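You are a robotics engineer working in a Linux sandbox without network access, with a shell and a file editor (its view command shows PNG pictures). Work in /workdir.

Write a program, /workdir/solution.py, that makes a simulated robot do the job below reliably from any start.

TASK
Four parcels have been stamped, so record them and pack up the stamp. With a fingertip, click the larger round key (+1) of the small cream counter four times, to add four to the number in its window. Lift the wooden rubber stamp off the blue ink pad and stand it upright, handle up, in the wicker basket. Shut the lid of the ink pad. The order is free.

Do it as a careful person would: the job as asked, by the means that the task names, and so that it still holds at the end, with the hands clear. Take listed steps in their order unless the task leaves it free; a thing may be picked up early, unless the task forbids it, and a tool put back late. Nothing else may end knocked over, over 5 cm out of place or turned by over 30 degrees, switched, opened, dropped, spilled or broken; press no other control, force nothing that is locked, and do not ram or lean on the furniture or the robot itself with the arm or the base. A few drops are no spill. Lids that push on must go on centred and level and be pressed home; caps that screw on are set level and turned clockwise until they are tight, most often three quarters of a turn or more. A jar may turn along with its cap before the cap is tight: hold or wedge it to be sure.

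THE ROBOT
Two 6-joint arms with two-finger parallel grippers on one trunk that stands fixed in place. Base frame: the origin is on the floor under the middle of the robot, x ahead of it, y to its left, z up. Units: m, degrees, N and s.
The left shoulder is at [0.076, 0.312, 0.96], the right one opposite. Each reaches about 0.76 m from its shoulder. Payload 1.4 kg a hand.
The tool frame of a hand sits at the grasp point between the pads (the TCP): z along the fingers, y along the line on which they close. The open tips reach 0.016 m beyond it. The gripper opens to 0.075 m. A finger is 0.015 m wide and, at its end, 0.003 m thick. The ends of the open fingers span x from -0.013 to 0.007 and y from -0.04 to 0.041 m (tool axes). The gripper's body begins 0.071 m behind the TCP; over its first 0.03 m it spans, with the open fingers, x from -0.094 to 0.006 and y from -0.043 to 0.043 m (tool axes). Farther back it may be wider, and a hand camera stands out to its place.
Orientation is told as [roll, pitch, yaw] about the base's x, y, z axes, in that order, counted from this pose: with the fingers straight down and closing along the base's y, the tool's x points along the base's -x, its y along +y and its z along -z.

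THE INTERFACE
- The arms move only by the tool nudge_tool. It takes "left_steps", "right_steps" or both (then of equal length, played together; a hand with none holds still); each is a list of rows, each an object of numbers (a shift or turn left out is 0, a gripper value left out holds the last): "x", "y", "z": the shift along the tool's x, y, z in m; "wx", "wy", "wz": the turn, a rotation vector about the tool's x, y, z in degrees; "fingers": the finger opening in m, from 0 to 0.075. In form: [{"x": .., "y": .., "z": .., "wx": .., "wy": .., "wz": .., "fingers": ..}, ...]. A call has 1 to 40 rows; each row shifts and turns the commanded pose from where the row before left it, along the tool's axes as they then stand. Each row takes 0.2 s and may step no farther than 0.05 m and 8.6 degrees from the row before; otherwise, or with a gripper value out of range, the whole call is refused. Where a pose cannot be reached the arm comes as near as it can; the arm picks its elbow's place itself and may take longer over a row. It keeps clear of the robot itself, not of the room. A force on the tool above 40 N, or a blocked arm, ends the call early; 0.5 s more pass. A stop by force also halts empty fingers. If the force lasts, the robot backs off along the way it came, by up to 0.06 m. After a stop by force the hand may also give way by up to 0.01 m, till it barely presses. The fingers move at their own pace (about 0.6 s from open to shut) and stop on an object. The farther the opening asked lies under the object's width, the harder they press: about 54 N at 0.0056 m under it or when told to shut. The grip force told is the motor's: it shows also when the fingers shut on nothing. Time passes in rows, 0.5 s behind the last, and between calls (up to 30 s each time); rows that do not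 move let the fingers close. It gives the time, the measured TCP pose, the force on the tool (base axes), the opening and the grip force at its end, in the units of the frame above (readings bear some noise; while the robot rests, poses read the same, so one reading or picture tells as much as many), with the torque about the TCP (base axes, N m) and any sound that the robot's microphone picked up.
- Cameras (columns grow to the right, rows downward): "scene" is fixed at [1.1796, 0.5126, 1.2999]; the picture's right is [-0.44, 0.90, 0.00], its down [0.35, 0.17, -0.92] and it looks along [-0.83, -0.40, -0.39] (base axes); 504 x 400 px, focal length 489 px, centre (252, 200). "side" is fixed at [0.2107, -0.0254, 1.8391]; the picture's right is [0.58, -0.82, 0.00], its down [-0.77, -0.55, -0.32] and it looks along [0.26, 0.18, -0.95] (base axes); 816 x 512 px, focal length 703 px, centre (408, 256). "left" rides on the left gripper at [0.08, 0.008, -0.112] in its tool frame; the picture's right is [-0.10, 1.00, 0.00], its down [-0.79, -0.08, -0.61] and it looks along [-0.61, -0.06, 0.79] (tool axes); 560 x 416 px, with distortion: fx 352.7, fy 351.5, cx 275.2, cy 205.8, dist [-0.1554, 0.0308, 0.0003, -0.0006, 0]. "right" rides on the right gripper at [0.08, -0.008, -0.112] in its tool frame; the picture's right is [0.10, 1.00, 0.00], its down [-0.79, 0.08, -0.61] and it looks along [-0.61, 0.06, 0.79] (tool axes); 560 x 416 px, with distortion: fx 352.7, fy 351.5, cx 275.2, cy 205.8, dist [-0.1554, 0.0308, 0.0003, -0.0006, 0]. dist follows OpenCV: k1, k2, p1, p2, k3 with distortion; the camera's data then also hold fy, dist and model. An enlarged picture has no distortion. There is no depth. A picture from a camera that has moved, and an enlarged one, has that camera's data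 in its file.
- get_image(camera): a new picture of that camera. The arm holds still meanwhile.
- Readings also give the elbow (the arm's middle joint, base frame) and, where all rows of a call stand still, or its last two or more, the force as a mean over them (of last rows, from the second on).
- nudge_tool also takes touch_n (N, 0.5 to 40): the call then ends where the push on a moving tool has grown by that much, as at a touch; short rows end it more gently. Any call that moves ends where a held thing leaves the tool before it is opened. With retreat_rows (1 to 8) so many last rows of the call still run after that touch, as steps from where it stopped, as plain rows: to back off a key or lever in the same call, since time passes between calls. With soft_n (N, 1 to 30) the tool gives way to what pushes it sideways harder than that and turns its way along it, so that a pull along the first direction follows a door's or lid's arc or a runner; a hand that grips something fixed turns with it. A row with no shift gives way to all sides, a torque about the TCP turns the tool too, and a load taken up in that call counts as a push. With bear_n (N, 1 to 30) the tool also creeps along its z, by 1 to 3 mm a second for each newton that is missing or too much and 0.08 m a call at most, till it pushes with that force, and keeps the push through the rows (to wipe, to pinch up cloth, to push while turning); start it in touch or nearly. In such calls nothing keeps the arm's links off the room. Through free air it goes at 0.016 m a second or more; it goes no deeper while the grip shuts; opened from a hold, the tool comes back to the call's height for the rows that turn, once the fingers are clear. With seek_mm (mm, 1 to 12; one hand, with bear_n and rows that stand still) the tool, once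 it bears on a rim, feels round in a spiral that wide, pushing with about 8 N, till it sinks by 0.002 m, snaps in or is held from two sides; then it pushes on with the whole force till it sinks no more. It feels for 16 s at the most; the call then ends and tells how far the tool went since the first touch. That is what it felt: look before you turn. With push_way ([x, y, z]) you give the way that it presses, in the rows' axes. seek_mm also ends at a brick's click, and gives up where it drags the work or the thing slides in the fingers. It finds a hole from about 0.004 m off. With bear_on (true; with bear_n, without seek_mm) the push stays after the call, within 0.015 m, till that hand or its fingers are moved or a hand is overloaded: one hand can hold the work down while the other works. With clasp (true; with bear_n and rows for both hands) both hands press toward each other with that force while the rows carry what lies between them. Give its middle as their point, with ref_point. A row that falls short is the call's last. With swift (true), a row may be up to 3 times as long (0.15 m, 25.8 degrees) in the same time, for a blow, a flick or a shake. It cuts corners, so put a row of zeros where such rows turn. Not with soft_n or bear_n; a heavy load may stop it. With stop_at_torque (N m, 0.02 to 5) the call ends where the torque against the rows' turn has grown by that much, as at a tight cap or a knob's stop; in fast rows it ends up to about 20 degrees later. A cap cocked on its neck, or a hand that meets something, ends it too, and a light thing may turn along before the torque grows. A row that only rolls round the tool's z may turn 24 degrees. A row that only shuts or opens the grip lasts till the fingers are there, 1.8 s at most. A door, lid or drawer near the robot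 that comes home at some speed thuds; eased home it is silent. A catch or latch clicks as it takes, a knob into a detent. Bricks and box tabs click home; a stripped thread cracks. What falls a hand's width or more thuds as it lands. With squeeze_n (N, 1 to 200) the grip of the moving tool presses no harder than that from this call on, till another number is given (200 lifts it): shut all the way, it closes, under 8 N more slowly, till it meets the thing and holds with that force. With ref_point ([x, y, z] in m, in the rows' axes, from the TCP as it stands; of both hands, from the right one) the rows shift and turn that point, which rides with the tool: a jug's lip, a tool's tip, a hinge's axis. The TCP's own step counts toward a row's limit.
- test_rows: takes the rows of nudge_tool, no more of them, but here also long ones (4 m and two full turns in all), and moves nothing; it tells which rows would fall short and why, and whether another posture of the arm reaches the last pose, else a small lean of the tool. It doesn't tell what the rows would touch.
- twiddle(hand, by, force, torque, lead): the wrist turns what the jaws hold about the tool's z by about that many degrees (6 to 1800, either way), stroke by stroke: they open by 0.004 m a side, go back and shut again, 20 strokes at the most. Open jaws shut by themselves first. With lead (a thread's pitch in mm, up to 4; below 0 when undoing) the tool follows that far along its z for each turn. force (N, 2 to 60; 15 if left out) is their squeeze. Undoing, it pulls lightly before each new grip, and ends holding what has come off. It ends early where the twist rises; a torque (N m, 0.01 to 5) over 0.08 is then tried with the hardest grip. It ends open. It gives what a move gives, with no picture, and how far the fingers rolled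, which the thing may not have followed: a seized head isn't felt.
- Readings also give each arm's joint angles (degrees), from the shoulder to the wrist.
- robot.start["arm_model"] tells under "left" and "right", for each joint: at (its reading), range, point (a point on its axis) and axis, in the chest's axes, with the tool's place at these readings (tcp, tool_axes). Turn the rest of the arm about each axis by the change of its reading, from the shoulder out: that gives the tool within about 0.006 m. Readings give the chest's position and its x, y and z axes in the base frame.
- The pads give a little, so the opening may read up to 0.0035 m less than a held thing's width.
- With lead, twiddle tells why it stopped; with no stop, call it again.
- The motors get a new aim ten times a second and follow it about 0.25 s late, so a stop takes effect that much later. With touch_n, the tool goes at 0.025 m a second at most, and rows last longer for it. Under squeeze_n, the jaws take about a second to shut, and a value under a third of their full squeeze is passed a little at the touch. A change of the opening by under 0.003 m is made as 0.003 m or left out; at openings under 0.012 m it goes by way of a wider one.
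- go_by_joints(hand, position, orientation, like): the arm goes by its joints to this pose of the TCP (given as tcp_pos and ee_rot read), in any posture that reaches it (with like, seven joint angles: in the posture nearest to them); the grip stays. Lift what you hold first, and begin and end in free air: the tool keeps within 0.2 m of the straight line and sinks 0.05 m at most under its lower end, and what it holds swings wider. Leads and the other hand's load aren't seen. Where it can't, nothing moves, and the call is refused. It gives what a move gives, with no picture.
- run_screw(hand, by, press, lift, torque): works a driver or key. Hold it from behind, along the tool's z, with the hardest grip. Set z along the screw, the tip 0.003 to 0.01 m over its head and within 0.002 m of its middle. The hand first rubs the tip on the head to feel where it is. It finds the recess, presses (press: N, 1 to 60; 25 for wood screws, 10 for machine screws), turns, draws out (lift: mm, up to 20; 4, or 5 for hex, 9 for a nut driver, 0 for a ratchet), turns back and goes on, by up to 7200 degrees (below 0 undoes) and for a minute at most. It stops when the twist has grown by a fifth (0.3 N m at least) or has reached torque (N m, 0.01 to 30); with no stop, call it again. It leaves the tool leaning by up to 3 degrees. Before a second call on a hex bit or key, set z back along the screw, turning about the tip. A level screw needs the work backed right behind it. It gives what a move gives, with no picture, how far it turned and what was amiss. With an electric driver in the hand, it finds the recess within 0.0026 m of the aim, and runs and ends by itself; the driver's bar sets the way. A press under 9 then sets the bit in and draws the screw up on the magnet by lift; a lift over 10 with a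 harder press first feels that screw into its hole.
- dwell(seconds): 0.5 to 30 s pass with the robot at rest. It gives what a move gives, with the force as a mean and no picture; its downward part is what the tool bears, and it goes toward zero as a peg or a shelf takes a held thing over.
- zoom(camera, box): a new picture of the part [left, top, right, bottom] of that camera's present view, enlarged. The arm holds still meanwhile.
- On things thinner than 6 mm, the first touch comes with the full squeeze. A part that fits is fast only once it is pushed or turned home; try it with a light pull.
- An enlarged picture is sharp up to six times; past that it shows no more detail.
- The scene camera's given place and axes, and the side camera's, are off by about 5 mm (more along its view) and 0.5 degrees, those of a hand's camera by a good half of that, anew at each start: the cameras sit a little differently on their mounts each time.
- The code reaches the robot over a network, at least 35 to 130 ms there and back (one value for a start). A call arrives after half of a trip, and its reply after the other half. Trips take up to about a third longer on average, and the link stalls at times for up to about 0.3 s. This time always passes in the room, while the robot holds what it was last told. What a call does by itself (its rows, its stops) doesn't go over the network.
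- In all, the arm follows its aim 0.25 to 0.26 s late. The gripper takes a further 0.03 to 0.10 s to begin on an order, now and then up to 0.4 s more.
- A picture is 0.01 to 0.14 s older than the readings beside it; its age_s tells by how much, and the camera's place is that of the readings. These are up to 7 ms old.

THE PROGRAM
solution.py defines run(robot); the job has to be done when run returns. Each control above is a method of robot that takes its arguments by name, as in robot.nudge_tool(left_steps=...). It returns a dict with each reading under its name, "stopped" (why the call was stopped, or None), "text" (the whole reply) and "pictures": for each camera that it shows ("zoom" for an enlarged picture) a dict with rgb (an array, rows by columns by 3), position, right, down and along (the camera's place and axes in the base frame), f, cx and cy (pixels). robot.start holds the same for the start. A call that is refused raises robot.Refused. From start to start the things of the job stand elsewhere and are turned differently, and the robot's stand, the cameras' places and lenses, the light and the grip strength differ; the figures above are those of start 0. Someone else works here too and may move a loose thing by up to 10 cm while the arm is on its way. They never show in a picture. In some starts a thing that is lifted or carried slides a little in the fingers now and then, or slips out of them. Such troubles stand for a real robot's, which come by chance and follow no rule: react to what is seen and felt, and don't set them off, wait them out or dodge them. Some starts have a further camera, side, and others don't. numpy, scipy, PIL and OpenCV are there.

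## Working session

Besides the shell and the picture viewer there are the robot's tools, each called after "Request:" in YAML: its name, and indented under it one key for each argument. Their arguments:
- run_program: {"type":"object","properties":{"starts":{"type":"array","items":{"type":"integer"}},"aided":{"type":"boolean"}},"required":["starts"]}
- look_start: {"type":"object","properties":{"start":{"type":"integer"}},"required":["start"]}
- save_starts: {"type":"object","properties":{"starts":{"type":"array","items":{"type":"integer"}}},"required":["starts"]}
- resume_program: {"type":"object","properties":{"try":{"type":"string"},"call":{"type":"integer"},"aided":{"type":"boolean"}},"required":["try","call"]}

Start 0 reads:
t: 0.0
left_tcp_pos: [0.2568, 0.473, 1.0251]
left_ee_rot: [0.6, 0.1, 0.1]
left_contact_force: [-0.8, 0.1, 0.5]
left_wrist_torque: [0.02, 0.0, -0.06]
left_finger_gap: 0.075
left_gripper_force: 0.1
left_joint angles: [-35.4, 5.8, 0.0, 88.2, 85.7, 90.6, -35.3]
left_elbow: [0.0981, 0.327, 1.223]
right_tcp_pos: [0.2539, -0.0976, 1.0278]
right_ee_rot: [0.4, 0.1, 0.1]
right_contact_force: [-1.2, 0.4, -0.3]
right_wrist_torque: [0.04, -0.02, 0.0]
right_finger_gap: 0.075
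right_gripper_force: 0.1
right_joint angles: [40.2, 9.6, 0.0, 83.3, 86.9, 89.6, 40.1]
right_elbow: [0.109, -0.2589, 1.2199]
chest position: [-0.0, -0.0, 0.9601]
chest axes: [[1.0, -0.0002, 0.0], [0.0002, 1.0, 0.0], [0.0, 0.0, 1.0]]
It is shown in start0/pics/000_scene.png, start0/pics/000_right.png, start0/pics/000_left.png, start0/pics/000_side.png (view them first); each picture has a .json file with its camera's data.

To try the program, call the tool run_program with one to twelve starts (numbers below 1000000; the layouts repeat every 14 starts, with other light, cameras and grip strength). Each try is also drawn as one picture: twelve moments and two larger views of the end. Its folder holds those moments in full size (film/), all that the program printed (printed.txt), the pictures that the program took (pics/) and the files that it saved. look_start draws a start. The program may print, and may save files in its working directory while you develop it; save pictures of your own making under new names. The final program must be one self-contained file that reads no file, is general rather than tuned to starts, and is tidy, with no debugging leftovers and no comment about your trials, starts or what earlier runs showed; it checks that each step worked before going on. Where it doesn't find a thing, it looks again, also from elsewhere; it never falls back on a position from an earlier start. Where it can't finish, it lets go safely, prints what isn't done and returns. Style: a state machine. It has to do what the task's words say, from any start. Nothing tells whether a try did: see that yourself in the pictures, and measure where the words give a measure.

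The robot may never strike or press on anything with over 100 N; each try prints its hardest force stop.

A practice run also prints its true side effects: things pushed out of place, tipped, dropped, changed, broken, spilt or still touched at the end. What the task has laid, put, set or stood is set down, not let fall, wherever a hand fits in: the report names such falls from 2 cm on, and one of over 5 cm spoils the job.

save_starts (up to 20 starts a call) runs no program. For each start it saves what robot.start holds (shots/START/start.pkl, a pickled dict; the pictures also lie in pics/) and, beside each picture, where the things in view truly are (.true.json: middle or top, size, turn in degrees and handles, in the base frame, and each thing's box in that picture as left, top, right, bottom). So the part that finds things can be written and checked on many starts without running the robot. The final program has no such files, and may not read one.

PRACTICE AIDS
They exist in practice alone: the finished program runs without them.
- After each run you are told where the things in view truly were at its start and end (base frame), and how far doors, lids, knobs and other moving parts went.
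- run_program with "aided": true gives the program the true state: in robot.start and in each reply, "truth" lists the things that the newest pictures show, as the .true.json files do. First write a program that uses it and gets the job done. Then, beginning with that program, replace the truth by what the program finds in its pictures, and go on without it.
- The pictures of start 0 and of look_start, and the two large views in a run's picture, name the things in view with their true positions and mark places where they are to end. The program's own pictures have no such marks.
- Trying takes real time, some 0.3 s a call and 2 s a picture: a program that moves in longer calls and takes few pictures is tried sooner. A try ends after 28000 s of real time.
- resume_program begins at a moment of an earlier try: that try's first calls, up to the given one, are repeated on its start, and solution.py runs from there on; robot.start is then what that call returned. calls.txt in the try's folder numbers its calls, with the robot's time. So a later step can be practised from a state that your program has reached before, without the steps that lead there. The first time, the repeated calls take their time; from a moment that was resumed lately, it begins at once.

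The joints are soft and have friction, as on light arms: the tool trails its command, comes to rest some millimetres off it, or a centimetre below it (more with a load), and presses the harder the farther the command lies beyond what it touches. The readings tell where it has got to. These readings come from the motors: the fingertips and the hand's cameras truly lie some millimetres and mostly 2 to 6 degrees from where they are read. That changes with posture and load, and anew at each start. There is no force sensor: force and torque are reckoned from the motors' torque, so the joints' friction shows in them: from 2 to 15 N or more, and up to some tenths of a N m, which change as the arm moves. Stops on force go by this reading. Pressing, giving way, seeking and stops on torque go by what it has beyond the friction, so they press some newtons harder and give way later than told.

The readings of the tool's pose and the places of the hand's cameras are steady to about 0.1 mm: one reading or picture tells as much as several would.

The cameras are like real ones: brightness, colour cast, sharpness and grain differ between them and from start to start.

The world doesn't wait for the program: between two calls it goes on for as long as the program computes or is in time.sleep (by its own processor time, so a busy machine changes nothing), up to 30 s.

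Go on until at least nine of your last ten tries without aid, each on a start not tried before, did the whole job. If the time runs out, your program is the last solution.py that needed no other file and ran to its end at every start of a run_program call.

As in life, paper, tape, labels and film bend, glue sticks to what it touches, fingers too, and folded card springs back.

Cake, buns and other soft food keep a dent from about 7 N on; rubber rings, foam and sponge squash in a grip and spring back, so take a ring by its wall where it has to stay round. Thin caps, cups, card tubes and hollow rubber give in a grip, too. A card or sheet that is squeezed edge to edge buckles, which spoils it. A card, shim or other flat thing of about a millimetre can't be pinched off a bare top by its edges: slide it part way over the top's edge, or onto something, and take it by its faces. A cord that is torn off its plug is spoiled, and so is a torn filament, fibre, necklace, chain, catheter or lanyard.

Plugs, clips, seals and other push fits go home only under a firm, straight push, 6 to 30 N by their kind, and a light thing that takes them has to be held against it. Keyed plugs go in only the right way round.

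```bash
cd /workdir; ls -laR . | head -50; cat start0/pics/*.json; nproc; free -g; python3 -c "import cv2, scipy, numpy; print(cv2.__version__, scipy.__version__, numpy.__version__)"
```

```text
.:
total 16
drwxr-xr-x  4 agent agent 4096 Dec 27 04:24 .
drwxr-xr-x 22 root  root  4096 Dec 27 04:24 ..
drwxr-xr-x  2 agent agent 4096 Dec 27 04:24 pics
drwxr-xr-x  3 agent agent 4096 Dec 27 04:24 start0

./pics:
total 8
drwxr-xr-x 2 agent agent 4096 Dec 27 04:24 .
drwxr-xr-x 4 agent agent 4096 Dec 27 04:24 ..

./start0:
total 12
drwxr-xr-x 3 agent agent 4096 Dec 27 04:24 .
drwxr-xr-x 4 agent agent 4096 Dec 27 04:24 ..
drwxr-xr-x 2 agent agent 4096 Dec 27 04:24 pics

./start0/pics:
total 1672
drwxr-xr-x 2 agent agent   4096 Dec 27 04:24 .
drwxr-xr-x 3 agent agent   4096 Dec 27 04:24 ..
-rw-r--r-- 1 agent agent    276 Jan  1  1970 000_left.json
-rw-r--r-- 1 agent agent 330664 Jan  1  1970 000_left.png
-rw-r--r-- 1 agent agent    277 Jan  1  1970 000_right.json
-rw-r--r-- 1 agent agent 366477 Jan  1  1970 000_right.png
-rw-r--r-- 1 agent agent    197 Jan  1  1970 000_scene.json
-rw-r--r-- 1 agent agent 298941 Jan  1  1970 000_scene.png
-rw-r--r-- 1 agent agent    199 Jan  1  1970 000_side.json
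-rw-r--r-- 1 agent agent 688020 Jan  1  1970 000_side.png
{"position": [0.1769, 0.4792, 1.1372], "right": [0.095, 0.9954, 0.0107], "down": [0.7879, -0.0818, 0.6104], "along": [0.6085, -0.0496, -0.7919], "f": 352.7, "cx": 275.2, "cy": 205.8, "fy": 351.5, "dist": [-0.1554, 0.0308, 0.0003, -0.0006, 0], "model": "radial", "age_s": 0.02}{"position": [0.1741, -0.1067, 1.1395], "right": [-0.0993, 0.995, 0.0065], "down": [0.7878, 0.0746, 0.6113], "along": [0.6079, 0.0659, -0.7914], "f": 352.7, "cx": 275.2, "cy": 205.8, "fy": 351.5, "dist": [-0.1554, 0.0308, 0.0003, -0.0006, 0], "model": "radial", "age_s": 0.039}{"position": [1.1796, 0.5126, 1.2999], "right": [-0.4382, 0.8989, 0.0], "down": [0.3467, 0.169, -0.9226], "along": [-0.8293, -0.4043, -0.3857], "f": 488.6, "cx": 252.0, "cy": 200.0, "age_s": 0.042}{"position": [0.2107, -0.0254, 1.8391], "right": [0.5784, -0.8158, 0.0], "down": [-0.7732, -0.5482, -0.3189], "along": [0.2602, 0.1845, -0.9478], "f": 703.4, "cx": 408.0, "cy": 256.0, "age_s": 0.072}2
               total        used        free      shared  buff/cache   available
Mem:               3           0           3           0           0           3
Swap:              0           0           0
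4.12.0 1.16.1 2.3.5
```

View /workdir/start0/pics/000_scene.png

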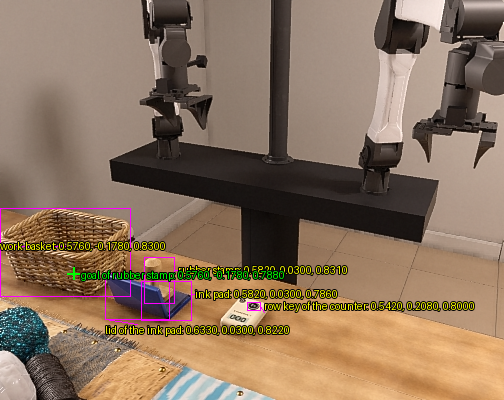

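View /workdir/start0/pics/000_right.png

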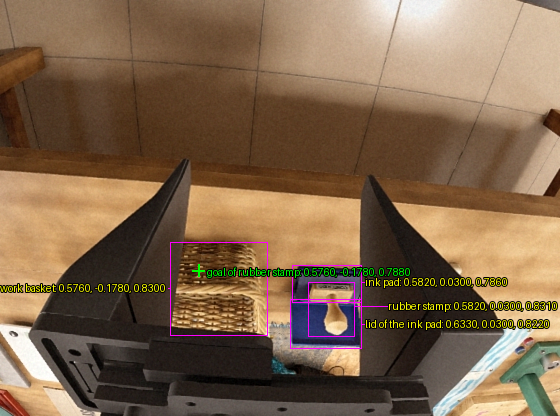

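View /workdir/start0/pics/000_left.png

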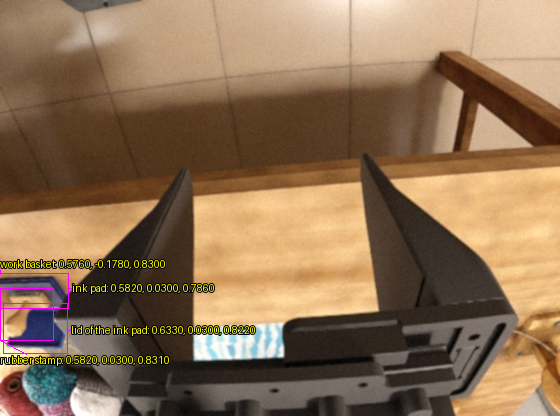

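View /workdir/start0/pics/000_side.png

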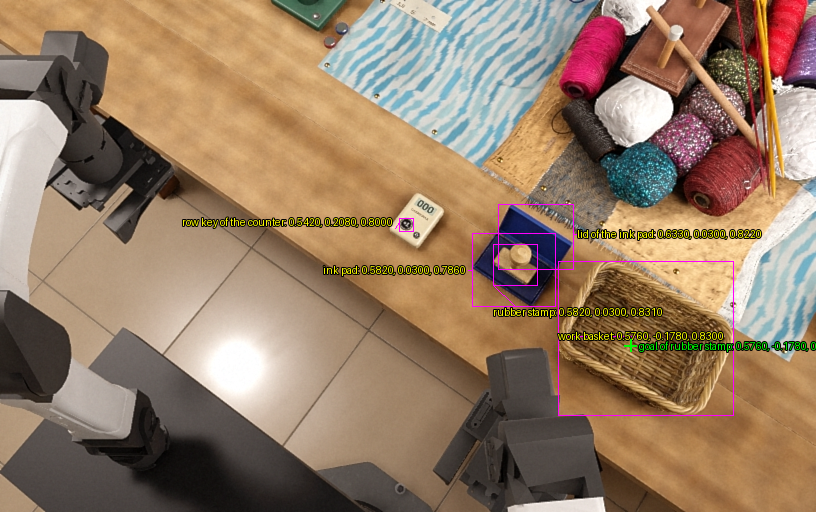

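Request:
save_starts:
  starts: [0,1,2,3,4,5,6,7,8,9,10,11,12,13]

```text
shots/0: start.pkl, pics/000_scene.true.json, pics/000_right.true.json, pics/000_left.true.json, pics/000_side.true.json
shots/1: start.pkl, pics/000_scene.true.json, pics/000_right.true.json, pics/000_left.true.json, pics/000_side.true.json
shots/2: start.pkl, pics/000_scene.true.json, pics/000_right.true.json, pics/000_left.true.json, pics/000_side.true.json
shots/3: start.pkl, pics/000_scene.true.json, pics/000_right.true.json, pics/000_left.true.json, pics/000_side.true.json
shots/4: start.pkl, pics/000_scene.true.json, pics/000_right.true.json, pics/000_left.true.json, pics/000_side.true.json
shots/5: start.pkl, pics/000_scene.true.json, pics/000_right.true.json, pics/000_left.true.json, pics/000_side.true.json
shots/6: start.pkl, pics/000_scene.true.json, pics/000_right.true.json, pics/000_left.true.json, pics/000_side.true.json
shots/7: start.pkl, pics/000_scene.true.json, pics/000_right.true.json, pics/000_left.true.json, pics/000_side.true.json
shots/8: start.pkl, pics/000_scene.true.json, pics/000_right.true.json, pics/000_left.true.json, pics/000_side.true.json
shots/9: start.pkl, pics/000_scene.true.json, pics/000_right.true.json, pics/000_left.true.json, pics/000_side.true.json
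shots/10: start.pkl, pics/000_scene.true.json, pics/000_right.true.json, pics/000_left.true.json, pics/000_side.true.json
shots/11: start.pkl, pics/000_scene.true.json, pics/000_right.true.json, pics/000_left.true.json, pics/000_side.true.json
shots/12: start.pkl, pics/000_scene.true.json, pics/000_right.true.json, pics/000_left.true.json, pics/000_side.true.json
shots/13: start.pkl, pics/000_scene.true.json, pics/000_right.true.json, pics/000_left.true.json, pics/000_side.true.json
```

```bash
cd /workdir; ls -R shots/0; cat shots/0/pics/000_side.true.json; echo; python3 -c "
import pickle, numpy as np
d=pickle.load(open('shots/0/start.pkl','rb'))
for k,v in d.items():
    if k=='pictures':
        for c,p in v.items(): print(c,{a:(b if a!='rgb' else b.shape) for a,b in p.items()})
    else: print(k,repr(v))
"
```

```text
shots/0:
pics
start.pkl

shots/0/pics:
000_left.json
000_left.png
000_left.true.json
000_right.json
000_right.png
000_right.true.json
000_scene.json
000_scene.png
000_scene.true.json
000_side.json
000_side.png
000_side.true.json
{"time_s": 0.0, "things": [{"name": "row key of the counter", "centre": [0.542, 0.208, 0.8], "handles": [[0.542, 0.208, 0.801]], "moves": "slides", "axis": [0.0, 0.0, -1.0], "now": -0.0, "shut_open": [0.0, 0.002], "box": [399, 218, 413, 231]}, {"name": "rubber stamp", "centre": [0.582, 0.03, 0.831], "size": [0.062, 0.032, 0.078], "yaw": -90.0, "tilt": 0, "foot_top_z": [0.792, 0.87], "handles": [[0.582, 0.03, 0.853]], "box": [493, 244, 537, 285]}, {"name": "work basket", "top": [0.576, -0.178, 0.788], "size": [0.162, 0.102], "yaw": 96.0}, {"name": "lid of the ink pad", "centre": [0.633, 0.03, 0.822], "moves": "turns", "axis": [0.0, 1.0, 0.0], "pivot": [0.618, 0.03, 0.789], "now": 105.1, "shut_open": [0.0, 180.0], "box": [498,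 204, 573, 269]}, {"name": "work basket", "centre": [0.576, -0.178, 0.83], "size": [0.22, 0.16, 0.1], "yaw": 96.0, "tilt": 0, "foot_top_z": [0.78, 0.88], "box": [558, 261, 733, 415]}, {"name": "ink pad", "centre": [0.582, 0.03, 0.786], "size": [0.11, 0.07, 0.012], "yaw": -90.0, "tilt": 0, "foot_top_z": [0.78, 0.792], "box": [472, 233, 555, 306]}]}
stopped None
text 't: 0.0\nleft_tcp_pos: [0.2568, 0.473, 1.0251]\nleft_ee_rot: [0.6, 0.1, 0.1]\nleft_contact_force: [-0.8, 0.1, 0.5]\nleft_wrist_torque: [0.02, 0.0, -0.06]\nleft_finger_gap: 0.075\nleft_gripper_force: 0.1\nleft_joint angles: [-35.4, 5.8, 0.0, 88.2, 85.7, 90.6, -35.3]\nleft_elbow: [0.0981, 0.327, 1.223]\nright_tcp_pos: [0.2539, -0.0976, 1.0278]\nright_ee_rot: [0.4, 0.1, 0.1]\nright_contact_force: [-1.2, 0.4, -0.3]\nright_wrist_torque: [0.04, -0.02, 0.0]\nright_finger_gap: 0.075\nright_gripper_force: 0.1\nright_joint angles: [40.2, 9.6, 0.0, 83.3, 86.9, 89.6, 40.1]\nright_elbow: [0.109, -0.2589, 1.2199]\nchest position: [-0.0, -0.0, 0.9601]\nchest axes: [[1.0, -0.0002, 0.0], [0.0002, 1.0, 0.0], [0.0, 0.0, 1.0]]'
t 0.0
left_tcp_pos [0.2568, 0.473, 1.0251]
left_ee_rot [0.6, 0.1, 0.1]
left_contact_force [-0.8, 0.1, 0.5]
left_wrist_torque [0.02, 0.0, -0.06]
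left_finger_gap 0.075
left_gripper_force 0.1
left_joint angles [-35.4, 5.8, 0.0, 88.2, 85.7, 90.6, -35.3]
left_elbow [0.0981, 0.327, 1.223]
right_tcp_pos [0.2539, -0.0976, 1.0278]
right_ee_rot [0.4, 0.1, 0.1]
right_contact_force [-1.2, 0.4, -0.3]
right_wrist_torque [0.04, -0.02, 0.0]
right_finger_gap 0.075
right_gripper_force 0.1
right_joint angles [40.2, 9.6, 0.0, 83.3, 86.9, 89.6, 40.1]
right_elbow [0.109, -0.2589, 1.2199]
chest position [-0.0, -0.0, 0.9601]
chest axes [[1.0, -0.0002, 0.0], [0.0002, 1.0, 0.0], [0.0, 0.0, 1.0]]
scene {'position': array([1.1796, 0.5126, 1.2999]), 'right': array([-0.4382,  0.8989,  0.    ]), 'down': array([ 0.3467,  0.169 , -0.9226]), 'along': array([-0.8293, -0.4043, -0.3857]), 'f': 488.6, 'cx': 252.0, 'cy': 200.0, 'age_s': 0.042, 'rgb': (400, 504, 3)}
right {'position': array([ 0.1741, -0.1067,  1.1395]), 'right': array([-0.0993,  0.995 ,  0.0065]), 'down': array([0.7878, 0.0746, 0.6113]), 'along': array([ 0.6079,  0.0659, -0.7914]), 'f': 352.7, 'cx': 275.2, 'cy': 205.8, 'fy': 351.5, 'dist': array([-0.1554,  0.0308,  0.0003, -0.0006,  0.    ]), 'model': 'radial', 'age_s': 0.039, 'rgb': (416, 560, 3)}
left {'position': array([0.1769, 0.4792, 1.1372]), 'right': array([0.095 , 0.9954, 0.0107]), 'down': array([ 0.7879, -0.0818,  0.6104]), 'along': array([ 0.6085, -0.0496, -0.7919]), 'f': 352.7, 'cx': 275.2, 'cy': 205.8, 'fy': 351.5, 'dist': array([-0.1554,  0.0308,  0.0003, -0.0006,  0.    ]), 'model': 'radial', 'age_s': 0.02, 'rgb': (416, 560, 3)}
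side {'position': array([ 0.2107, -0.0254,  1.8391]), 'right': array([ 0.5784, -0.8158,  0.    ]), 'down': array([-0.7732, -0.5482, -0.3189]), 'along': array([ 0.2602,  0.1845, -0.9478]), 'f': 703.4, 'cx': 408.0, 'cy': 256.0, 'age_s': 0.072, 'rgb': (512, 816, 3)}
arm_model {'left': {'at': [-35.45, 5.8, 0.0, 88.18, 85.74, 90.59, -35.3], 'range': [[-148.0, 173.0], [-88.0, 118.0], [0.0, 0.0], [2.0, 175.0], [-88.0, 88.0], [2.0, 178.0], [-118.0, 118.0]], 'point': [[0.06, 0.3, -0.0409], [0.0763, 0.3116, 0.0], [0.0763, 0.3116, 0.0], [0.098, 0.327, 0.2627], [0.3005, 0.4712, 0.3055], [0.333, 0.4944, 0.2317], [0.3007, 0.4718, 0.1962]], 'axis': [[0.0, 0.0, -1.0], [-0.58, 0.8146, 0.0], [0.0, 0.0, 0.0], [-0.58, 0.8146, 0.0], [-0.58, 0.8146, 0.0], [0.8146, 0.58, 0.005], [0.0019, -0.0113, 0.9999]], 'slides': [False, False, False, False, False, False, False], 'tcp': [0.2565, 0.4732, 0.0653], 'tool_axes': [[-1.0, -0.0027, 0.0019], [-0.0027, 0.9999, 0.0113], [-0.0019, 0.0113, -0.9999]]}, 'right': {'at': [40.25, 9.6, 0.0, 83.31, 86.95, 89.61, 40.12], 'range': [[-148.0, 173.0], [-88.0, 118.0], [0.0, 0.0], [2.0, 175.0], [-88.0, 88.0], [2.0, 178.0], [-118.0, 118.0]], 'point': [[0.06, -0.3, -0.0409], [0.0752, -0.2871, 0.0], [0.0752, -0.2871, 0.0], [0.1089, -0.2586, 0.2603], [0.2979, -0.0986, 0.3078], [0.3283, -0.0729, 0.2339], [0.298, -0.0982, 0.1985]], 'axis': [[0.0, 0.0, 1.0], [-0.6461, 0.7633, 0.0], [0.0, 0.0, 0.0], [-0.6461, 0.7633, 0.0], [-0.6461, 0.7633, 0.0], [-0.7633, -0.6461, -0.0025], [-0.0025, 0.0068, -1.0]], 'slides': [False, False, False, False, False, False, False], 'tcp': [0.2537, -0.0974, 0.0676], 'tool_axes': [[-1.0, -0.0022, 0.0025], [-0.0021, 1.0, 0.0068], [-0.0025, 0.0068, -1.0]]}}
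```

```bash
cd /workdir; python3 -c "
import pickle, numpy as np, json
for s in range(14):
    d=pickle.load(open(f'shots/{s}/start.pkl','rb'))
    print('=====',s, d['left_tcp_pos'], d['right_tcp_pos'], d['chest position'] if 'chest position' in d else None)
    for c in ('scene','side'):
        if c in d['pictures']:
            p=d['pictures'][c]; print(c,p['position'],p['along'],p['f'],p['rgb'].shape)
    seen={}
    for c in ('scene','side','left','right'):
        t=json.load(open(f'shots/{s}/pics/000_{c}.true.json'))
        t = t if isinstance(t,list) else t.get('things',t)
        for o in t:
            seen.setdefault(o['name'],o)
    for o in seen.values(): print('  ',{k:v for k,v in o.items() if k!='box'})
"
```

```text
===== 0 [0.2568, 0.473, 1.0251] [0.2539, -0.0976, 1.0278] [-0.0, -0.0, 0.9601]
scene [1.1796 0.5126 1.2999] [-0.8293 -0.4043 -0.3857] 488.6 (400, 504, 3)
side [ 0.2107 -0.0254  1.8391] [ 0.2602  0.1845 -0.9478] 703.4 (512, 816, 3)
   {'name': 'row key of the counter', 'centre': [0.542, 0.208, 0.8], 'handles': [[0.542, 0.208, 0.801]], 'moves': 'slides', 'axis': [0.0, 0.0, -1.0], 'now': -0.0, 'shut_open': [0.0, 0.002]}
   {'name': 'rubber stamp', 'centre': [0.582, 0.03, 0.831], 'size': [0.062, 0.032, 0.078], 'yaw': -90.0, 'tilt': 0, 'foot_top_z': [0.792, 0.87], 'handles': [[0.582, 0.03, 0.853]]}
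   {'name': 'work basket', 'top': [0.576, -0.178, 0.788], 'size': [0.162, 0.102], 'yaw': 96.0}
   {'name': 'lid of the ink pad', 'centre': [0.633, 0.03, 0.822], 'moves': 'turns', 'axis': [0.0, 1.0, 0.0], 'pivot': [0.618, 0.03, 0.789], 'now': 105.1, 'shut_open': [0.0, 180.0]}
   {'name': 'ink pad', 'centre': [0.582, 0.03, 0.786], 'size': [0.11, 0.07, 0.012], 'yaw': -90.0, 'tilt': 0, 'foot_top_z': [0.78, 0.792]}
===== 1 [0.3057, 0.3002, 1.0272] [0.3161, -0.2353, 1.0274] [0.0002, -0.0, 0.9599]
scene [ 0.4384 -0.9149  1.265 ] [-0.1576  0.8711 -0.4651] 467.7 (400, 504, 3)
side [ 0.313  -0.1681  1.8676] [ 0.0245  0.1369 -0.9903] 544.2 (512, 816, 3)
   {'name': 'row key of the counter', 'centre': [0.442, 0.158, 0.8], 'handles': [[0.442, 0.158, 0.801]], 'moves': 'slides', 'axis': [0.0, 0.0, -1.0], 'now': -0.0, 'shut_open': [0.0, 0.002]}
   {'name': 'rubber stamp', 'centre': [0.43, -0.116, 0.831], 'size': [0.062, 0.032, 0.078], 'yaw': -90.0, 'tilt': 0, 'foot_top_z': [0.792, 0.87], 'handles': [[0.43, -0.116, 0.853]]}
   {'name': 'work basket', 'top': [0.405, -0.359, 0.788], 'size': [0.162, 0.102], 'yaw': 74.0}
   {'name': 'lid of the ink pad', 'centre': [0.481, -0.116, 0.822], 'moves': 'turns', 'axis': [0.0, 1.0, 0.0], 'pivot': [0.466, -0.116, 0.789], 'now': 105.1, 'shut_open': [0.0, 180.0]}
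   {'name': 'ink pad', 'centre': [0.43, -0.116, 0.786], 'size': [0.11, 0.07, 0.012], 'yaw': -90.0, 'tilt': 0, 'foot_top_z': [0.78, 0.792]}
   {'name': 'zero key of the counter', 'centre': [0.436, 0.134, 0.8], 'handles': [[0.436, 0.134, 0.801]], 'moves': 'slides', 'axis': [0.0, 0.0, -1.0], 'now': -0.0, 'shut_open': [0.0, 0.002]}
   {'name': 'row counter', 'centre': [0.46, 0.15, 0.79], 'size': [0.056, 0.08, 0.02], 'yaw': -90.0, 'tilt': 0, 'foot_top_z': [0.78, 0.8]}
   {'name': 'lever of the button press', 'centre': [0.643, 0.532, 1.087], 'handles': [[0.552, 0.526, 1.144]], 'moves': 'turns', 'axis': [0.0, -1.0, 0.0], 'pivot': [0.755, 0.526, 1.017], 'now': -0.0, 'shut_open': [0.0, 62.0]}
===== 2 [0.3062, 0.3027, 1.0264] [0.2722, -0.1914, 1.0271] [-0.0003, 0.0, 0.9601]
scene [0.9817 0.5045 1.2881] [-0.6935 -0.589  -0.4149] 496.9 (400, 504, 3)
side [ 0.4973 -0.521   2.1389] [-0.1259  0.329  -0.9359] 620.0 (512, 816, 3)
   {'name': 'row key of the counter', 'centre': [0.442, 0.258, 0.8], 'handles': [[0.442, 0.258, 0.801]], 'moves': 'slides', 'axis': [0.0, 0.0, -1.0], 'now': -0.0, 'shut_open': [0.0, 0.002]}
   {'name': 'rubber stamp', 'centre': [0.43, -0.104, 0.831], 'size': [0.062, 0.032, 0.078], 'yaw': -90.0, 'tilt': 0, 'foot_top_z': [0.792, 0.87], 'handles': [[0.43, -0.104, 0.853]]}
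   {'name': 'work basket', 'top': [0.442, -0.358, 0.788], 'size': [0.162, 0.102], 'yaw': -143.0}
   {'name': 'lid of the ink pad', 'centre': [0.481, -0.104, 0.822], 'moves': 'turns', 'axis': [0.0, 1.0, 0.0], 'pivot': [0.466, -0.104, 0.789], 'now': 105.1, 'shut_open': [0.0, 180.0]}
   {'name': 'zero key of the counter', 'centre': [0.436, 0.234, 0.8], 'handles': [[0.436, 0.234, 0.801]], 'moves': 'slides', 'axis': [0.0, 0.0, -1.0], 'now': -0.0, 'shut_open': [0.0, 0.002]}
   {'name': 'row counter', 'centre': [0.46, 0.25, 0.79], 'size': [0.056, 0.08, 0.02], 'yaw': -90.0, 'tilt': 0, 'foot_top_z': [0.78, 0.8]}
   {'name': 'ink pad', 'centre': [0.43, -0.104, 0.786], 'size': [0.11, 0.07, 0.012], 'yaw': -90.0, 'tilt': 0, 'foot_top_z': [0.78, 0.792]}
===== 3 [0.2531, 0.4713, 1.0257] [0.2549, -0.0945, 1.0273] [-0.0001, -0.0001, 0.96]
scene [1.0556 0.6554 1.1816] [-0.7794 -0.5789 -0.2397] 468.2 (400, 504, 3)
side [0.6517 0.021  1.8267] [-0.277   0.0654 -0.9586] 703.4 (512, 816, 3)
   {'name': 'row key of the counter', 'centre': [0.442, 0.208, 0.8], 'handles': [[0.442, 0.208, 0.801]], 'moves': 'slides', 'axis': [0.0, 0.0, -1.0], 'now': -0.0, 'shut_open': [0.0, 0.002]}
   {'name': 'rubber stamp', 'centre': [0.509, 0.03, 0.831], 'size': [0.062, 0.032, 0.078], 'yaw': -90.0, 'tilt': 0, 'foot_top_z': [0.792, 0.87], 'handles': [[0.509, 0.03, 0.853]]}
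   {'name': 'work basket', 'top': [0.462, -0.176, 0.788], 'size': [0.162, 0.102], 'yaw': -152.0}
   {'name': 'lid of the ink pad', 'centre': [0.56, 0.03, 0.822], 'moves': 'turns', 'axis': [0.0, 1.0, 0.0], 'pivot': [0.545, 0.03, 0.789], 'now': 105.1, 'shut_open': [0.0, 180.0]}
   {'name': 'ink pad', 'centre': [0.509, 0.03, 0.786], 'size': [0.11, 0.07, 0.012], 'yaw': -90.0, 'tilt': 0, 'foot_top_z': [0.78, 0.792]}
   {'name': 'zero key of the counter', 'centre': [0.436, 0.184, 0.8], 'handles': [[0.436, 0.184, 0.801]], 'moves': 'slides', 'axis': [0.0, 0.0, -1.0], 'now': -0.0, 'shut_open': [0.0, 0.002]}
   {'name': 'lever of the button press', 'centre': [0.643, 0.582, 1.087], 'handles': [[0.552, 0.576, 1.144]], 'moves': 'turns', 'axis': [0.0, -1.0, 0.0], 'pivot': [0.755, 0.576, 1.017], 'now': -0.0, 'shut_open': [0.0, 62.0]}
   {'name': 'row counter', 'centre': [0.46, 0.2, 0.79], 'size': [0.056, 0.08, 0.02], 'yaw': -90.0, 'tilt': 0, 'foot_top_z': [0.78, 0.8]}
===== 4 [0.2525, 0.4757, 1.0262] [0.2598, -0.0829, 1.0265] [-0.0001, -0.0001, 0.9598]
scene [ 1.2273 -0.272   1.1633] [-0.8948  0.3405 -0.2889] 524.1 (400, 504, 3)
side [0.4201 0.0229 1.8743] [-0.0511  0.1043 -0.9932] 451.2 (512, 816, 3)
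   {'name': 'row key of the counter', 'centre': [0.492, 0.258, 0.8], 'handles': [[0.492, 0.258, 0.801]], 'moves': 'slides', 'axis': [0.0, 0.0, -1.0], 'now': -0.0, 'shut_open': [0.0, 0.002]}
   {'name': 'rubber stamp', 'centre': [0.48, 0.029, 0.831], 'size': [0.062, 0.032, 0.078], 'yaw': -90.0, 'tilt': 0, 'foot_top_z': [0.792, 0.87], 'handles': [[0.48, 0.029, 0.853]]}
   {'name': 'work basket', 'top': [0.556, -0.191, 0.788], 'size': [0.162, 0.102], 'yaw': 2.0}
   {'name': 'lid of the ink pad', 'centre': [0.531, 0.029, 0.822], 'moves': 'turns', 'axis': [0.0, 1.0, 0.0], 'pivot': [0.516, 0.029, 0.789], 'now': 105.1, 'shut_open': [0.0, 180.0]}
   {'name': 'ink pad', 'centre': [0.48, 0.029, 0.786], 'size': [0.11, 0.07, 0.012], 'yaw': -90.0, 'tilt': 0, 'foot_top_z': [0.78, 0.792]}
   {'name': 'zero key of the counter', 'centre': [0.486, 0.234, 0.8], 'handles': [[0.486, 0.234, 0.801]], 'moves': 'slides', 'axis': [0.0, 0.0, -1.0], 'now': -0.0, 'shut_open': [0.0, 0.002]}
   {'name': 'row counter', 'centre': [0.51, 0.25, 0.79], 'size': [0.056, 0.08, 0.02], 'yaw': -90.0, 'tilt': 0, 'foot_top_z': [0.78, 0.8]}
===== 5 [0.252, 0.4712, 1.0264] [0.262, -0.0794, 1.0261] [-0.0001, -0.0001, 0.96]
scene [1.084  0.5392 1.1279] [-0.8594 -0.4708 -0.1997] 475.0 (400, 504, 3)
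side [ 0.3703 -0.0369  1.8415] [ 0.0358  0.0713 -0.9968] 703.4 (512, 816, 3)
   {'name': 'row key of the counter', 'centre': [0.492, 0.208, 0.8], 'handles': [[0.492, 0.208, 0.801]], 'moves': 'slides', 'axis': [0.0, 0.0, -1.0], 'now': -0.0, 'shut_open': [0.0, 0.002]}
   {'name': 'rubber stamp', 'centre': [0.449, 0.03, 0.831], 'size': [0.062, 0.032, 0.078], 'yaw': -90.0, 'tilt': 0, 'foot_top_z': [0.792, 0.87], 'handles': [[0.449, 0.03, 0.853]]}
   {'name': 'work basket', 'top': [0.431, -0.175, 0.788], 'size': [0.162, 0.102], 'yaw': 90.0}
   {'name': 'lid of the ink pad', 'centre': [0.5, 0.03, 0.822], 'moves': 'turns', 'axis': [0.0, 1.0, 0.0], 'pivot': [0.485, 0.03, 0.789], 'now': 105.1, 'shut_open': [0.0, 180.0]}
   {'name': 'ink pad', 'centre': [0.449, 0.03, 0.786], 'size': [0.11, 0.07, 0.012], 'yaw': -90.0, 'tilt': 0, 'foot_top_z': [0.78, 0.792]}
   {'name': 'zero key of the counter', 'centre': [0.486, 0.184, 0.8], 'handles': [[0.486, 0.184, 0.801]], 'moves': 'slides', 'axis': [0.0, 0.0, -1.0], 'now': -0.0, 'shut_open': [0.0, 0.002]}
   {'name': 'row counter', 'centre': [0.51, 0.2, 0.79], 'size': [0.056, 0.08, 0.02], 'yaw': -90.0, 'tilt': 0, 'foot_top_z': [0.78, 0.8]}
===== 6 [0.2863, 0.4295, 1.0231] [0.2819, -0.1763, 1.0267] [-0.0001, 0.0001, 0.96]
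scene [1.0796 0.6228 1.3167] [-0.7078 -0.5931 -0.3837] 437.7 (400, 504, 3)
side [ 0.4056 -0.2151  1.9197] [-0.0332  0.2176 -0.9755] 460.8 (512, 816, 3)
   {'name': 'row key of the counter', 'centre': [0.492, 0.208, 0.8], 'handles': [[0.492, 0.208, 0.801]], 'moves': 'slides', 'axis': [0.0, 0.0, -1.0], 'now': -0.0, 'shut_open': [0.0, 0.002]}
   {'name': 'rubber stamp', 'centre': [0.48, -0.082, 0.831], 'size': [0.062, 0.032, 0.078], 'yaw': -90.0, 'tilt': 0, 'foot_top_z': [0.792, 0.87], 'handles': [[0.48, -0.082, 0.853]]}
   {'name': 'work basket', 'top': [0.537, -0.363, 0.788], 'size': [0.162, 0.102], 'yaw': 150.0}
   {'name': 'lid of the ink pad', 'centre': [0.531, -0.082, 0.822], 'moves': 'turns', 'axis': [0.0, 1.0, 0.0], 'pivot': [0.516, -0.082, 0.789], 'now': 105.1, 'shut_open': [0.0, 180.0]}
   {'name': 'ink pad', 'centre': [0.48, -0.082, 0.786], 'size': [0.11, 0.07, 0.012], 'yaw': -90.0, 'tilt': 0, 'foot_top_z': [0.78, 0.792]}
   {'name': 'zero key of the counter', 'centre': [0.486, 0.184, 0.8], 'handles': [[0.486, 0.184, 0.801]], 'moves': 'slides', 'axis': [0.0, 0.0, -1.0], 'now': -0.0, 'shut_open': [0.0, 0.002]}
   {'name': 'row counter', 'centre': [0.51, 0.2, 0.79], 'size': [0.056, 0.08, 0.02], 'yaw': -90.0, 'tilt': 0, 'foot_top_z': [0.78, 0.8]}
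   {'name': 'lever of the button press', 'centre': [0.693, 0.582, 1.087], 'handles': [[0.602, 0.576, 1.144]], 'moves': 'turns', 'axis': [0.0, -1.0, 0.0], 'pivot': [0.805, 0.576, 1.017], 'now': -0.0, 'shut_open': [0.0, 62.0]}
===== 7 [0.2592, 0.0825, 1.0276] [0.2963, -0.1502, 1.0277] [-0.0002, -0.0002, 0.9601]
scene [1.1222 0.1597 1.2487] [-0.8987 -0.2518 -0.359 ] 466.0 (400, 504, 3)
side [ 0.4557 -0.192   1.829 ] [-0.0762  0.1121 -0.9908] 571.5 (512, 816, 3)
   {'name': 'row key of the counter', 'centre': [0.442, 0.258, 0.8], 'handles': [[0.442, 0.258, 0.801]], 'moves': 'slides', 'axis': [0.0, 0.0, -1.0], 'now': -0.0, 'shut_open': [0.0, 0.002]}
   {'name': 'rubber stamp', 'centre': [0.43, -0.016, 0.831], 'size': [0.062, 0.032, 0.078], 'yaw': -90.0, 'tilt': 0, 'foot_top_z': [0.792, 0.87], 'handles': [[0.43, -0.016, 0.853]]}
   {'name': 'work basket', 'top': [0.427, -0.334, 0.788], 'size': [0.162, 0.102], 'yaw': 94.0}
   {'name': 'lid of the ink pad', 'centre': [0.481, -0.016, 0.822], 'moves': 'turns', 'axis': [0.0, 1.0, 0.0], 'pivot': [0.466, -0.016, 0.789], 'now': 105.1, 'shut_open': [0.0, 180.0]}
   {'name': 'ink pad', 'centre': [0.43, -0.016, 0.786], 'size': [0.11, 0.07, 0.012], 'yaw': -90.0, 'tilt': 0, 'foot_top_z': [0.78, 0.792]}
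   {'name': 'zero key of the counter', 'centre': [0.436, 0.234, 0.8], 'handles': [[0.436, 0.234, 0.801]], 'moves': 'slides', 'axis': [0.0, 0.0, -1.0], 'now': -0.0, 'shut_open': [0.0, 0.002]}
   {'name': 'row counter', 'centre': [0.46, 0.25, 0.79], 'size': [0.056, 0.08, 0.02], 'yaw': -90.0, 'tilt': 0, 'foot_top_z': [0.78, 0.8]}
===== 8 [0.305, 0.2989, 1.0275] [0.2988, -0.2573, 1.0274] [0.0001, -0.0, 0.9598]
scene [ 1.168  -0.6729  1.2893] [-0.7583  0.4839 -0.4368] 496.5 (400, 504, 3)
side [ 0.2681 -0.242   1.9301] [ 0.1384  0.1165 -0.9835] 607.6 (512, 816, 3)
   {'name': 'row key of the counter', 'centre': [0.492, 0.208, 0.8], 'handles': [[0.492, 0.208, 0.801]], 'moves': 'slides', 'axis': [0.0, 0.0, -1.0], 'now': -0.0, 'shut_open': [0.0, 0.002]}
   {'name': 'rubber stamp', 'centre': [0.48, -0.125, 0.831], 'size': [0.062, 0.032, 0.078], 'yaw': -90.0, 'tilt': 0, 'foot_top_z': [0.792, 0.87], 'handles': [[0.48, -0.125, 0.853]]}
   {'name': 'work basket', 'top': [0.513, -0.512, 0.788], 'size': [0.162, 0.102], 'yaw': 110.0}
   {'name': 'lid of the ink pad', 'centre': [0.531, -0.125, 0.822], 'moves': 'turns', 'axis': [0.0, 1.0, 0.0], 'pivot': [0.516, -0.125, 0.789], 'now': 105.1, 'shut_open': [0.0, 180.0]}
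   {'name': 'zero key of the counter', 'centre': [0.486, 0.184, 0.8], 'handles': [[0.486, 0.184, 0.801]], 'moves': 'slides', 'axis': [0.0, 0.0, -1.0], 'now': -0.0, 'shut_open': [0.0, 0.002]}
   {'name': 'row counter', 'centre': [0.51, 0.2, 0.79], 'size': [0.056, 0.08, 0.02], 'yaw': -90.0, 'tilt': 0, 'foot_top_z': [0.78, 0.8]}
   {'name': 'ink pad', 'centre': [0.48, -0.125, 0.786], 'size': [0.11, 0.07, 0.012], 'yaw': -90.0, 'tilt': 0, 'foot_top_z': [0.78, 0.792]}
===== 9 [0.272, 0.4498, 1.0255] [0.2868, -0.168, 1.0277] [0.0001, 0.0, 0.9601]
scene [1.3049 0.8516 1.4386] [-0.7101 -0.5965 -0.3741] 549.5 (400, 504, 3)
side [0.3192 0.3813 1.841 ] [ 0.0898 -0.4557 -0.8856] 703.4 (512, 816, 3)
   {'name': 'row key of the counter', 'centre': [0.492, 0.158, 0.8], 'handles': [[0.492, 0.158, 0.801]], 'moves': 'slides', 'axis': [0.0, 0.0, -1.0], 'now': -0.0, 'shut_open': [0.0, 0.002]}
   {'name': 'rubber stamp', 'centre': [0.508, -0.02, 0.831], 'size': [0.062, 0.032, 0.078], 'yaw': -90.0, 'tilt': 0, 'foot_top_z': [0.792, 0.87], 'handles': [[0.508, -0.02, 0.853]]}
   {'name': 'work basket', 'top': [0.514, -0.266, 0.788], 'size': [0.162, 0.102], 'yaw': -61.0}
   {'name': 'lid of the ink pad', 'centre': [0.559, -0.02, 0.822], 'moves': 'turns', 'axis': [0.0, 1.0, 0.0], 'pivot': [0.544, -0.02, 0.789], 'now': 105.1, 'shut_open': [0.0, 180.0]}
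   {'name': 'ink pad', 'centre': [0.508, -0.02, 0.786], 'size': [0.11, 0.07, 0.012], 'yaw': -90.0, 'tilt': 0, 'foot_top_z': [0.78, 0.792]}
   {'name': 'zero key of the counter', 'centre': [0.486, 0.134, 0.8], 'handles': [[0.486, 0.134, 0.801]], 'moves': 'slides', 'axis': [0.0, 0.0, -1.0], 'now': -0.0, 'shut_open': [0.0, 0.002]}
   {'name': 'lever of the button press', 'centre': [0.693, 0.532, 1.087], 'handles': [[0.602, 0.526, 1.144]], 'moves': 'turns', 'axis': [0.0, -1.0, 0.0], 'pivot': [0.805, 0.526, 1.017], 'now': -0.0, 'shut_open': [0.0, 62.0]}
===== 10 [0.2979, 0.1569, 1.0272] [0.2516, -0.1083, 1.027] [-0.0001, -0.0, 0.9601]
scene [ 0.077  -0.8494  1.1449] [ 0.4551  0.8569 -0.2422] 549.5 (400, 504, 3)
side [ 0.2659 -0.302   1.7839] [ 0.1721  0.278  -0.945 ] 566.9 (512, 816, 3)
   {'name': 'row key of the counter', 'centre': [0.492, 0.208, 0.8], 'handles': [[0.492, 0.208, 0.801]], 'moves': 'slides', 'axis': [0.0, 0.0, -1.0], 'now': -0.0, 'shut_open': [0.0, 0.002]}
   {'name': 'rubber stamp', 'centre': [0.48, 0.068, 0.831], 'size': [0.062, 0.032, 0.078], 'yaw': -90.0, 'tilt': 0, 'foot_top_z': [0.792, 0.87], 'handles': [[0.48, 0.068, 0.853]]}
   {'name': 'work basket', 'top': [0.508, -0.299, 0.788], 'size': [0.162, 0.102], 'yaw': 42.0}
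   {'name': 'lid of the ink pad', 'centre': [0.531, 0.068, 0.822], 'moves': 'turns', 'axis': [0.0, 1.0, 0.0], 'pivot': [0.516, 0.068, 0.789], 'now': 105.1, 'shut_open': [0.0, 180.0]}
   {'name': 'zero key of the counter', 'centre': [0.486, 0.184, 0.8], 'handles': [[0.486, 0.184, 0.801]], 'moves': 'slides', 'axis': [0.0, 0.0, -1.0], 'now': -0.0, 'shut_open': [0.0, 0.002]}
   {'name': 'ink pad', 'centre': [0.48, 0.068, 0.786], 'size': [0.11, 0.07, 0.012], 'yaw': -90.0, 'tilt': 0, 'foot_top_z': [0.78, 0.792]}
   {'name': 'row counter', 'centre': [0.51, 0.2, 0.79], 'size': [0.056, 0.08, 0.02], 'yaw': -90.0, 'tilt': 0, 'foot_top_z': [0.78, 0.8]}
===== 11 [0.2534, 0.4699, 1.0246] [0.249, -0.1081, 1.0272] [0.0001, 0.0002, 0.96]
scene [ 1.4062 -0.6851  1.3907] [-0.7497  0.5228 -0.4057] 549.5 (400, 504, 3)
side [0.2983 0.3488 1.8569] [ 0.1455 -0.4212 -0.8952] 703.4 (512, 816, 3)
   {'name': 'row key of the counter', 'centre': [0.542, 0.158, 0.8], 'handles': [[0.542, 0.158, 0.801]], 'moves': 'slides', 'axis': [0.0, 0.0, -1.0], 'now': -0.0, 'shut_open': [0.0, 0.002]}
   {'name': 'rubber stamp', 'centre': [0.53, 0.053, 0.831], 'size': [0.062, 0.032, 0.078], 'yaw': -90.0, 'tilt': 0, 'foot_top_z': [0.792, 0.87], 'handles': [[0.53, 0.053, 0.853]]}
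   {'name': 'work basket', 'top': [0.628, -0.212, 0.788], 'size': [0.162, 0.102], 'yaw': -80.0}
   {'name': 'lid of the ink pad', 'centre': [0.581, 0.053, 0.822], 'moves': 'turns', 'axis': [0.0, 1.0, 0.0], 'pivot': [0.566, 0.053, 0.789], 'now': 105.1, 'shut_open': [0.0, 180.0]}
   {'name': 'ink pad', 'centre': [0.53, 0.053, 0.786], 'size': [0.11, 0.07, 0.012], 'yaw': -90.0, 'tilt': 0, 'foot_top_z': [0.78, 0.792]}
   {'name': 'zero key of the counter', 'centre': [0.536, 0.134, 0.8], 'handles': [[0.536, 0.134, 0.801]], 'moves': 'slides', 'axis': [0.0, 0.0, -1.0], 'now': -0.0, 'shut_open': [0.0, 0.002]}
===== 12 [0.2633, 0.4656, 1.026] [0.2962, -0.1544, 1.0273] [0.0001, -0.0, 0.9601]
scene [1.1898 0.5898 1.3071] [-0.7653 -0.5219 -0.3767] 421.1 (400, 504, 3)
side [ 0.5195 -0.1689  1.9135] [-0.075   0.1496 -0.9859] 574.8 (512, 816, 3)
   {'name': 'row key of the counter', 'centre': [0.542, 0.258, 0.8], 'handles': [[0.542, 0.258, 0.801]], 'moves': 'slides', 'axis': [0.0, 0.0, -1.0], 'now': -0.0, 'shut_open': [0.0, 0.002]}
   {'name': 'rubber stamp', 'centre': [0.53, 0.012, 0.831], 'size': [0.062, 0.032, 0.078], 'yaw': -90.0, 'tilt': 0, 'foot_top_z': [0.792, 0.87], 'handles': [[0.53, 0.012, 0.853]]}
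   {'name': 'work basket', 'top': [0.599, -0.292, 0.788], 'size': [0.162, 0.102], 'yaw': 124.0}
   {'name': 'lid of the ink pad', 'centre': [0.581, 0.012, 0.822], 'moves': 'turns', 'axis': [0.0, 1.0, 0.0], 'pivot': [0.566, 0.012, 0.789], 'now': 105.1, 'shut_open': [0.0, 180.0]}
   {'name': 'ink pad', 'centre': [0.53, 0.012, 0.786], 'size': [0.11, 0.07, 0.012], 'yaw': -90.0, 'tilt': 0, 'foot_top_z': [0.78, 0.792]}
   {'name': 'zero key of the counter', 'centre': [0.536, 0.234, 0.8], 'handles': [[0.536, 0.234, 0.801]], 'moves': 'slides', 'axis': [0.0, 0.0, -1.0], 'now': -0.0, 'shut_open': [0.0, 0.002]}
   {'name': 'row counter', 'centre': [0.56, 0.25, 0.79], 'size': [0.056, 0.08, 0.02], 'yaw': -90.0, 'tilt': 0, 'foot_top_z': [0.78, 0.8]}
===== 13 [0.28, 0.4385, 1.0252] [0.2776, -0.1831, 1.0271] [-0.0002, 0.0003, 0.9601]
scene [1.1445 0.5879 1.2561] [-0.7615 -0.5707 -0.3072] 412.1 (400, 504, 3)
side [0.576  0.3148 1.9027] [-0.1686 -0.3861 -0.9069] 703.4 (512, 816, 3)
   {'name': 'row key of the counter', 'centre': [0.492, 0.158, 0.8], 'handles': [[0.492, 0.158, 0.801]], 'moves': 'slides', 'axis': [0.0, 0.0, -1.0], 'now': -0.0, 'shut_open': [0.0, 0.002]}
   {'name': 'rubber stamp', 'centre': [0.429, -0.02, 0.831], 'size': [0.062, 0.032, 0.078], 'yaw': -90.0, 'tilt': 0, 'foot_top_z': [0.792, 0.87], 'handles': [[0.429, -0.02, 0.853]]}
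   {'name': 'work basket', 'top': [0.547, -0.404, 0.788], 'size': [0.162, 0.102], 'yaw': -127.0}
   {'name': 'lid of the ink pad', 'centre': [0.48, -0.02, 0.822], 'moves': 'turns', 'axis': [0.0, 1.0, 0.0], 'pivot': [0.465, -0.02, 0.789], 'now': 105.1, 'shut_open': [0.0, 180.0]}
   {'name': 'ink pad', 'centre': [0.429, -0.02, 0.786], 'size': [0.11, 0.07, 0.012], 'yaw': -90.0, 'tilt': 0, 'foot_top_z': [0.78, 0.792]}
   {'name': 'lever of the button press', 'centre': [0.693, 0.532, 1.087], 'handles': [[0.602, 0.526, 1.144]], 'moves': 'turns', 'axis': [0.0, -1.0, 0.0], 'pivot': [0.805, 0.526, 1.017], 'now': -0.0, 'shut_open': [0.0, 62.0]}
   {'name': 'zero key of the counter', 'centre': [0.486, 0.134, 0.8], 'handles': [[0.486, 0.134, 0.801]], 'moves': 'slides', 'axis': [0.0, 0.0, -1.0], 'now': -0.0, 'shut_open': [0.0, 0.002]}
   {'name': 'row counter', 'centre': [0.51, 0.15, 0.79], 'size': [0.056, 0.08, 0.02], 'yaw': -90.0, 'tilt': 0, 'foot_top_z': [0.78, 0.8]}
```

```bash
cd /workdir; mkdir -p tmp; python3 -c "
import pickle, numpy as np, json, cv2
for c,cols,sc in (('scene',4,1.0),('side',3,0.75),('left',4,0.8),('right',4,0.8)):
    ims=[]
    for s in range(14):
        d=pickle.load(open(f'shots/{s}/start.pkl','rb'))
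        im=d['pictures'][c]['rgb'][:,:,::-1].copy()
        im=cv2.resize(im,None,fx=sc,fy=sc,interpolation=cv2.INTER_AREA)
        cv2.putText(im,str(s),(5,25),0,0.8,(0,255,0),2)
        ims.append(im)
    while len(ims)%cols: ims.append(np.zeros_like(ims[0]))
    cv2.imwrite(f'tmp/all_{c}.png',np.vstack([np.hstack(ims[i:i+cols]) for i in range(0,len(ims),cols)]))
"
```

```text
(no output)
```

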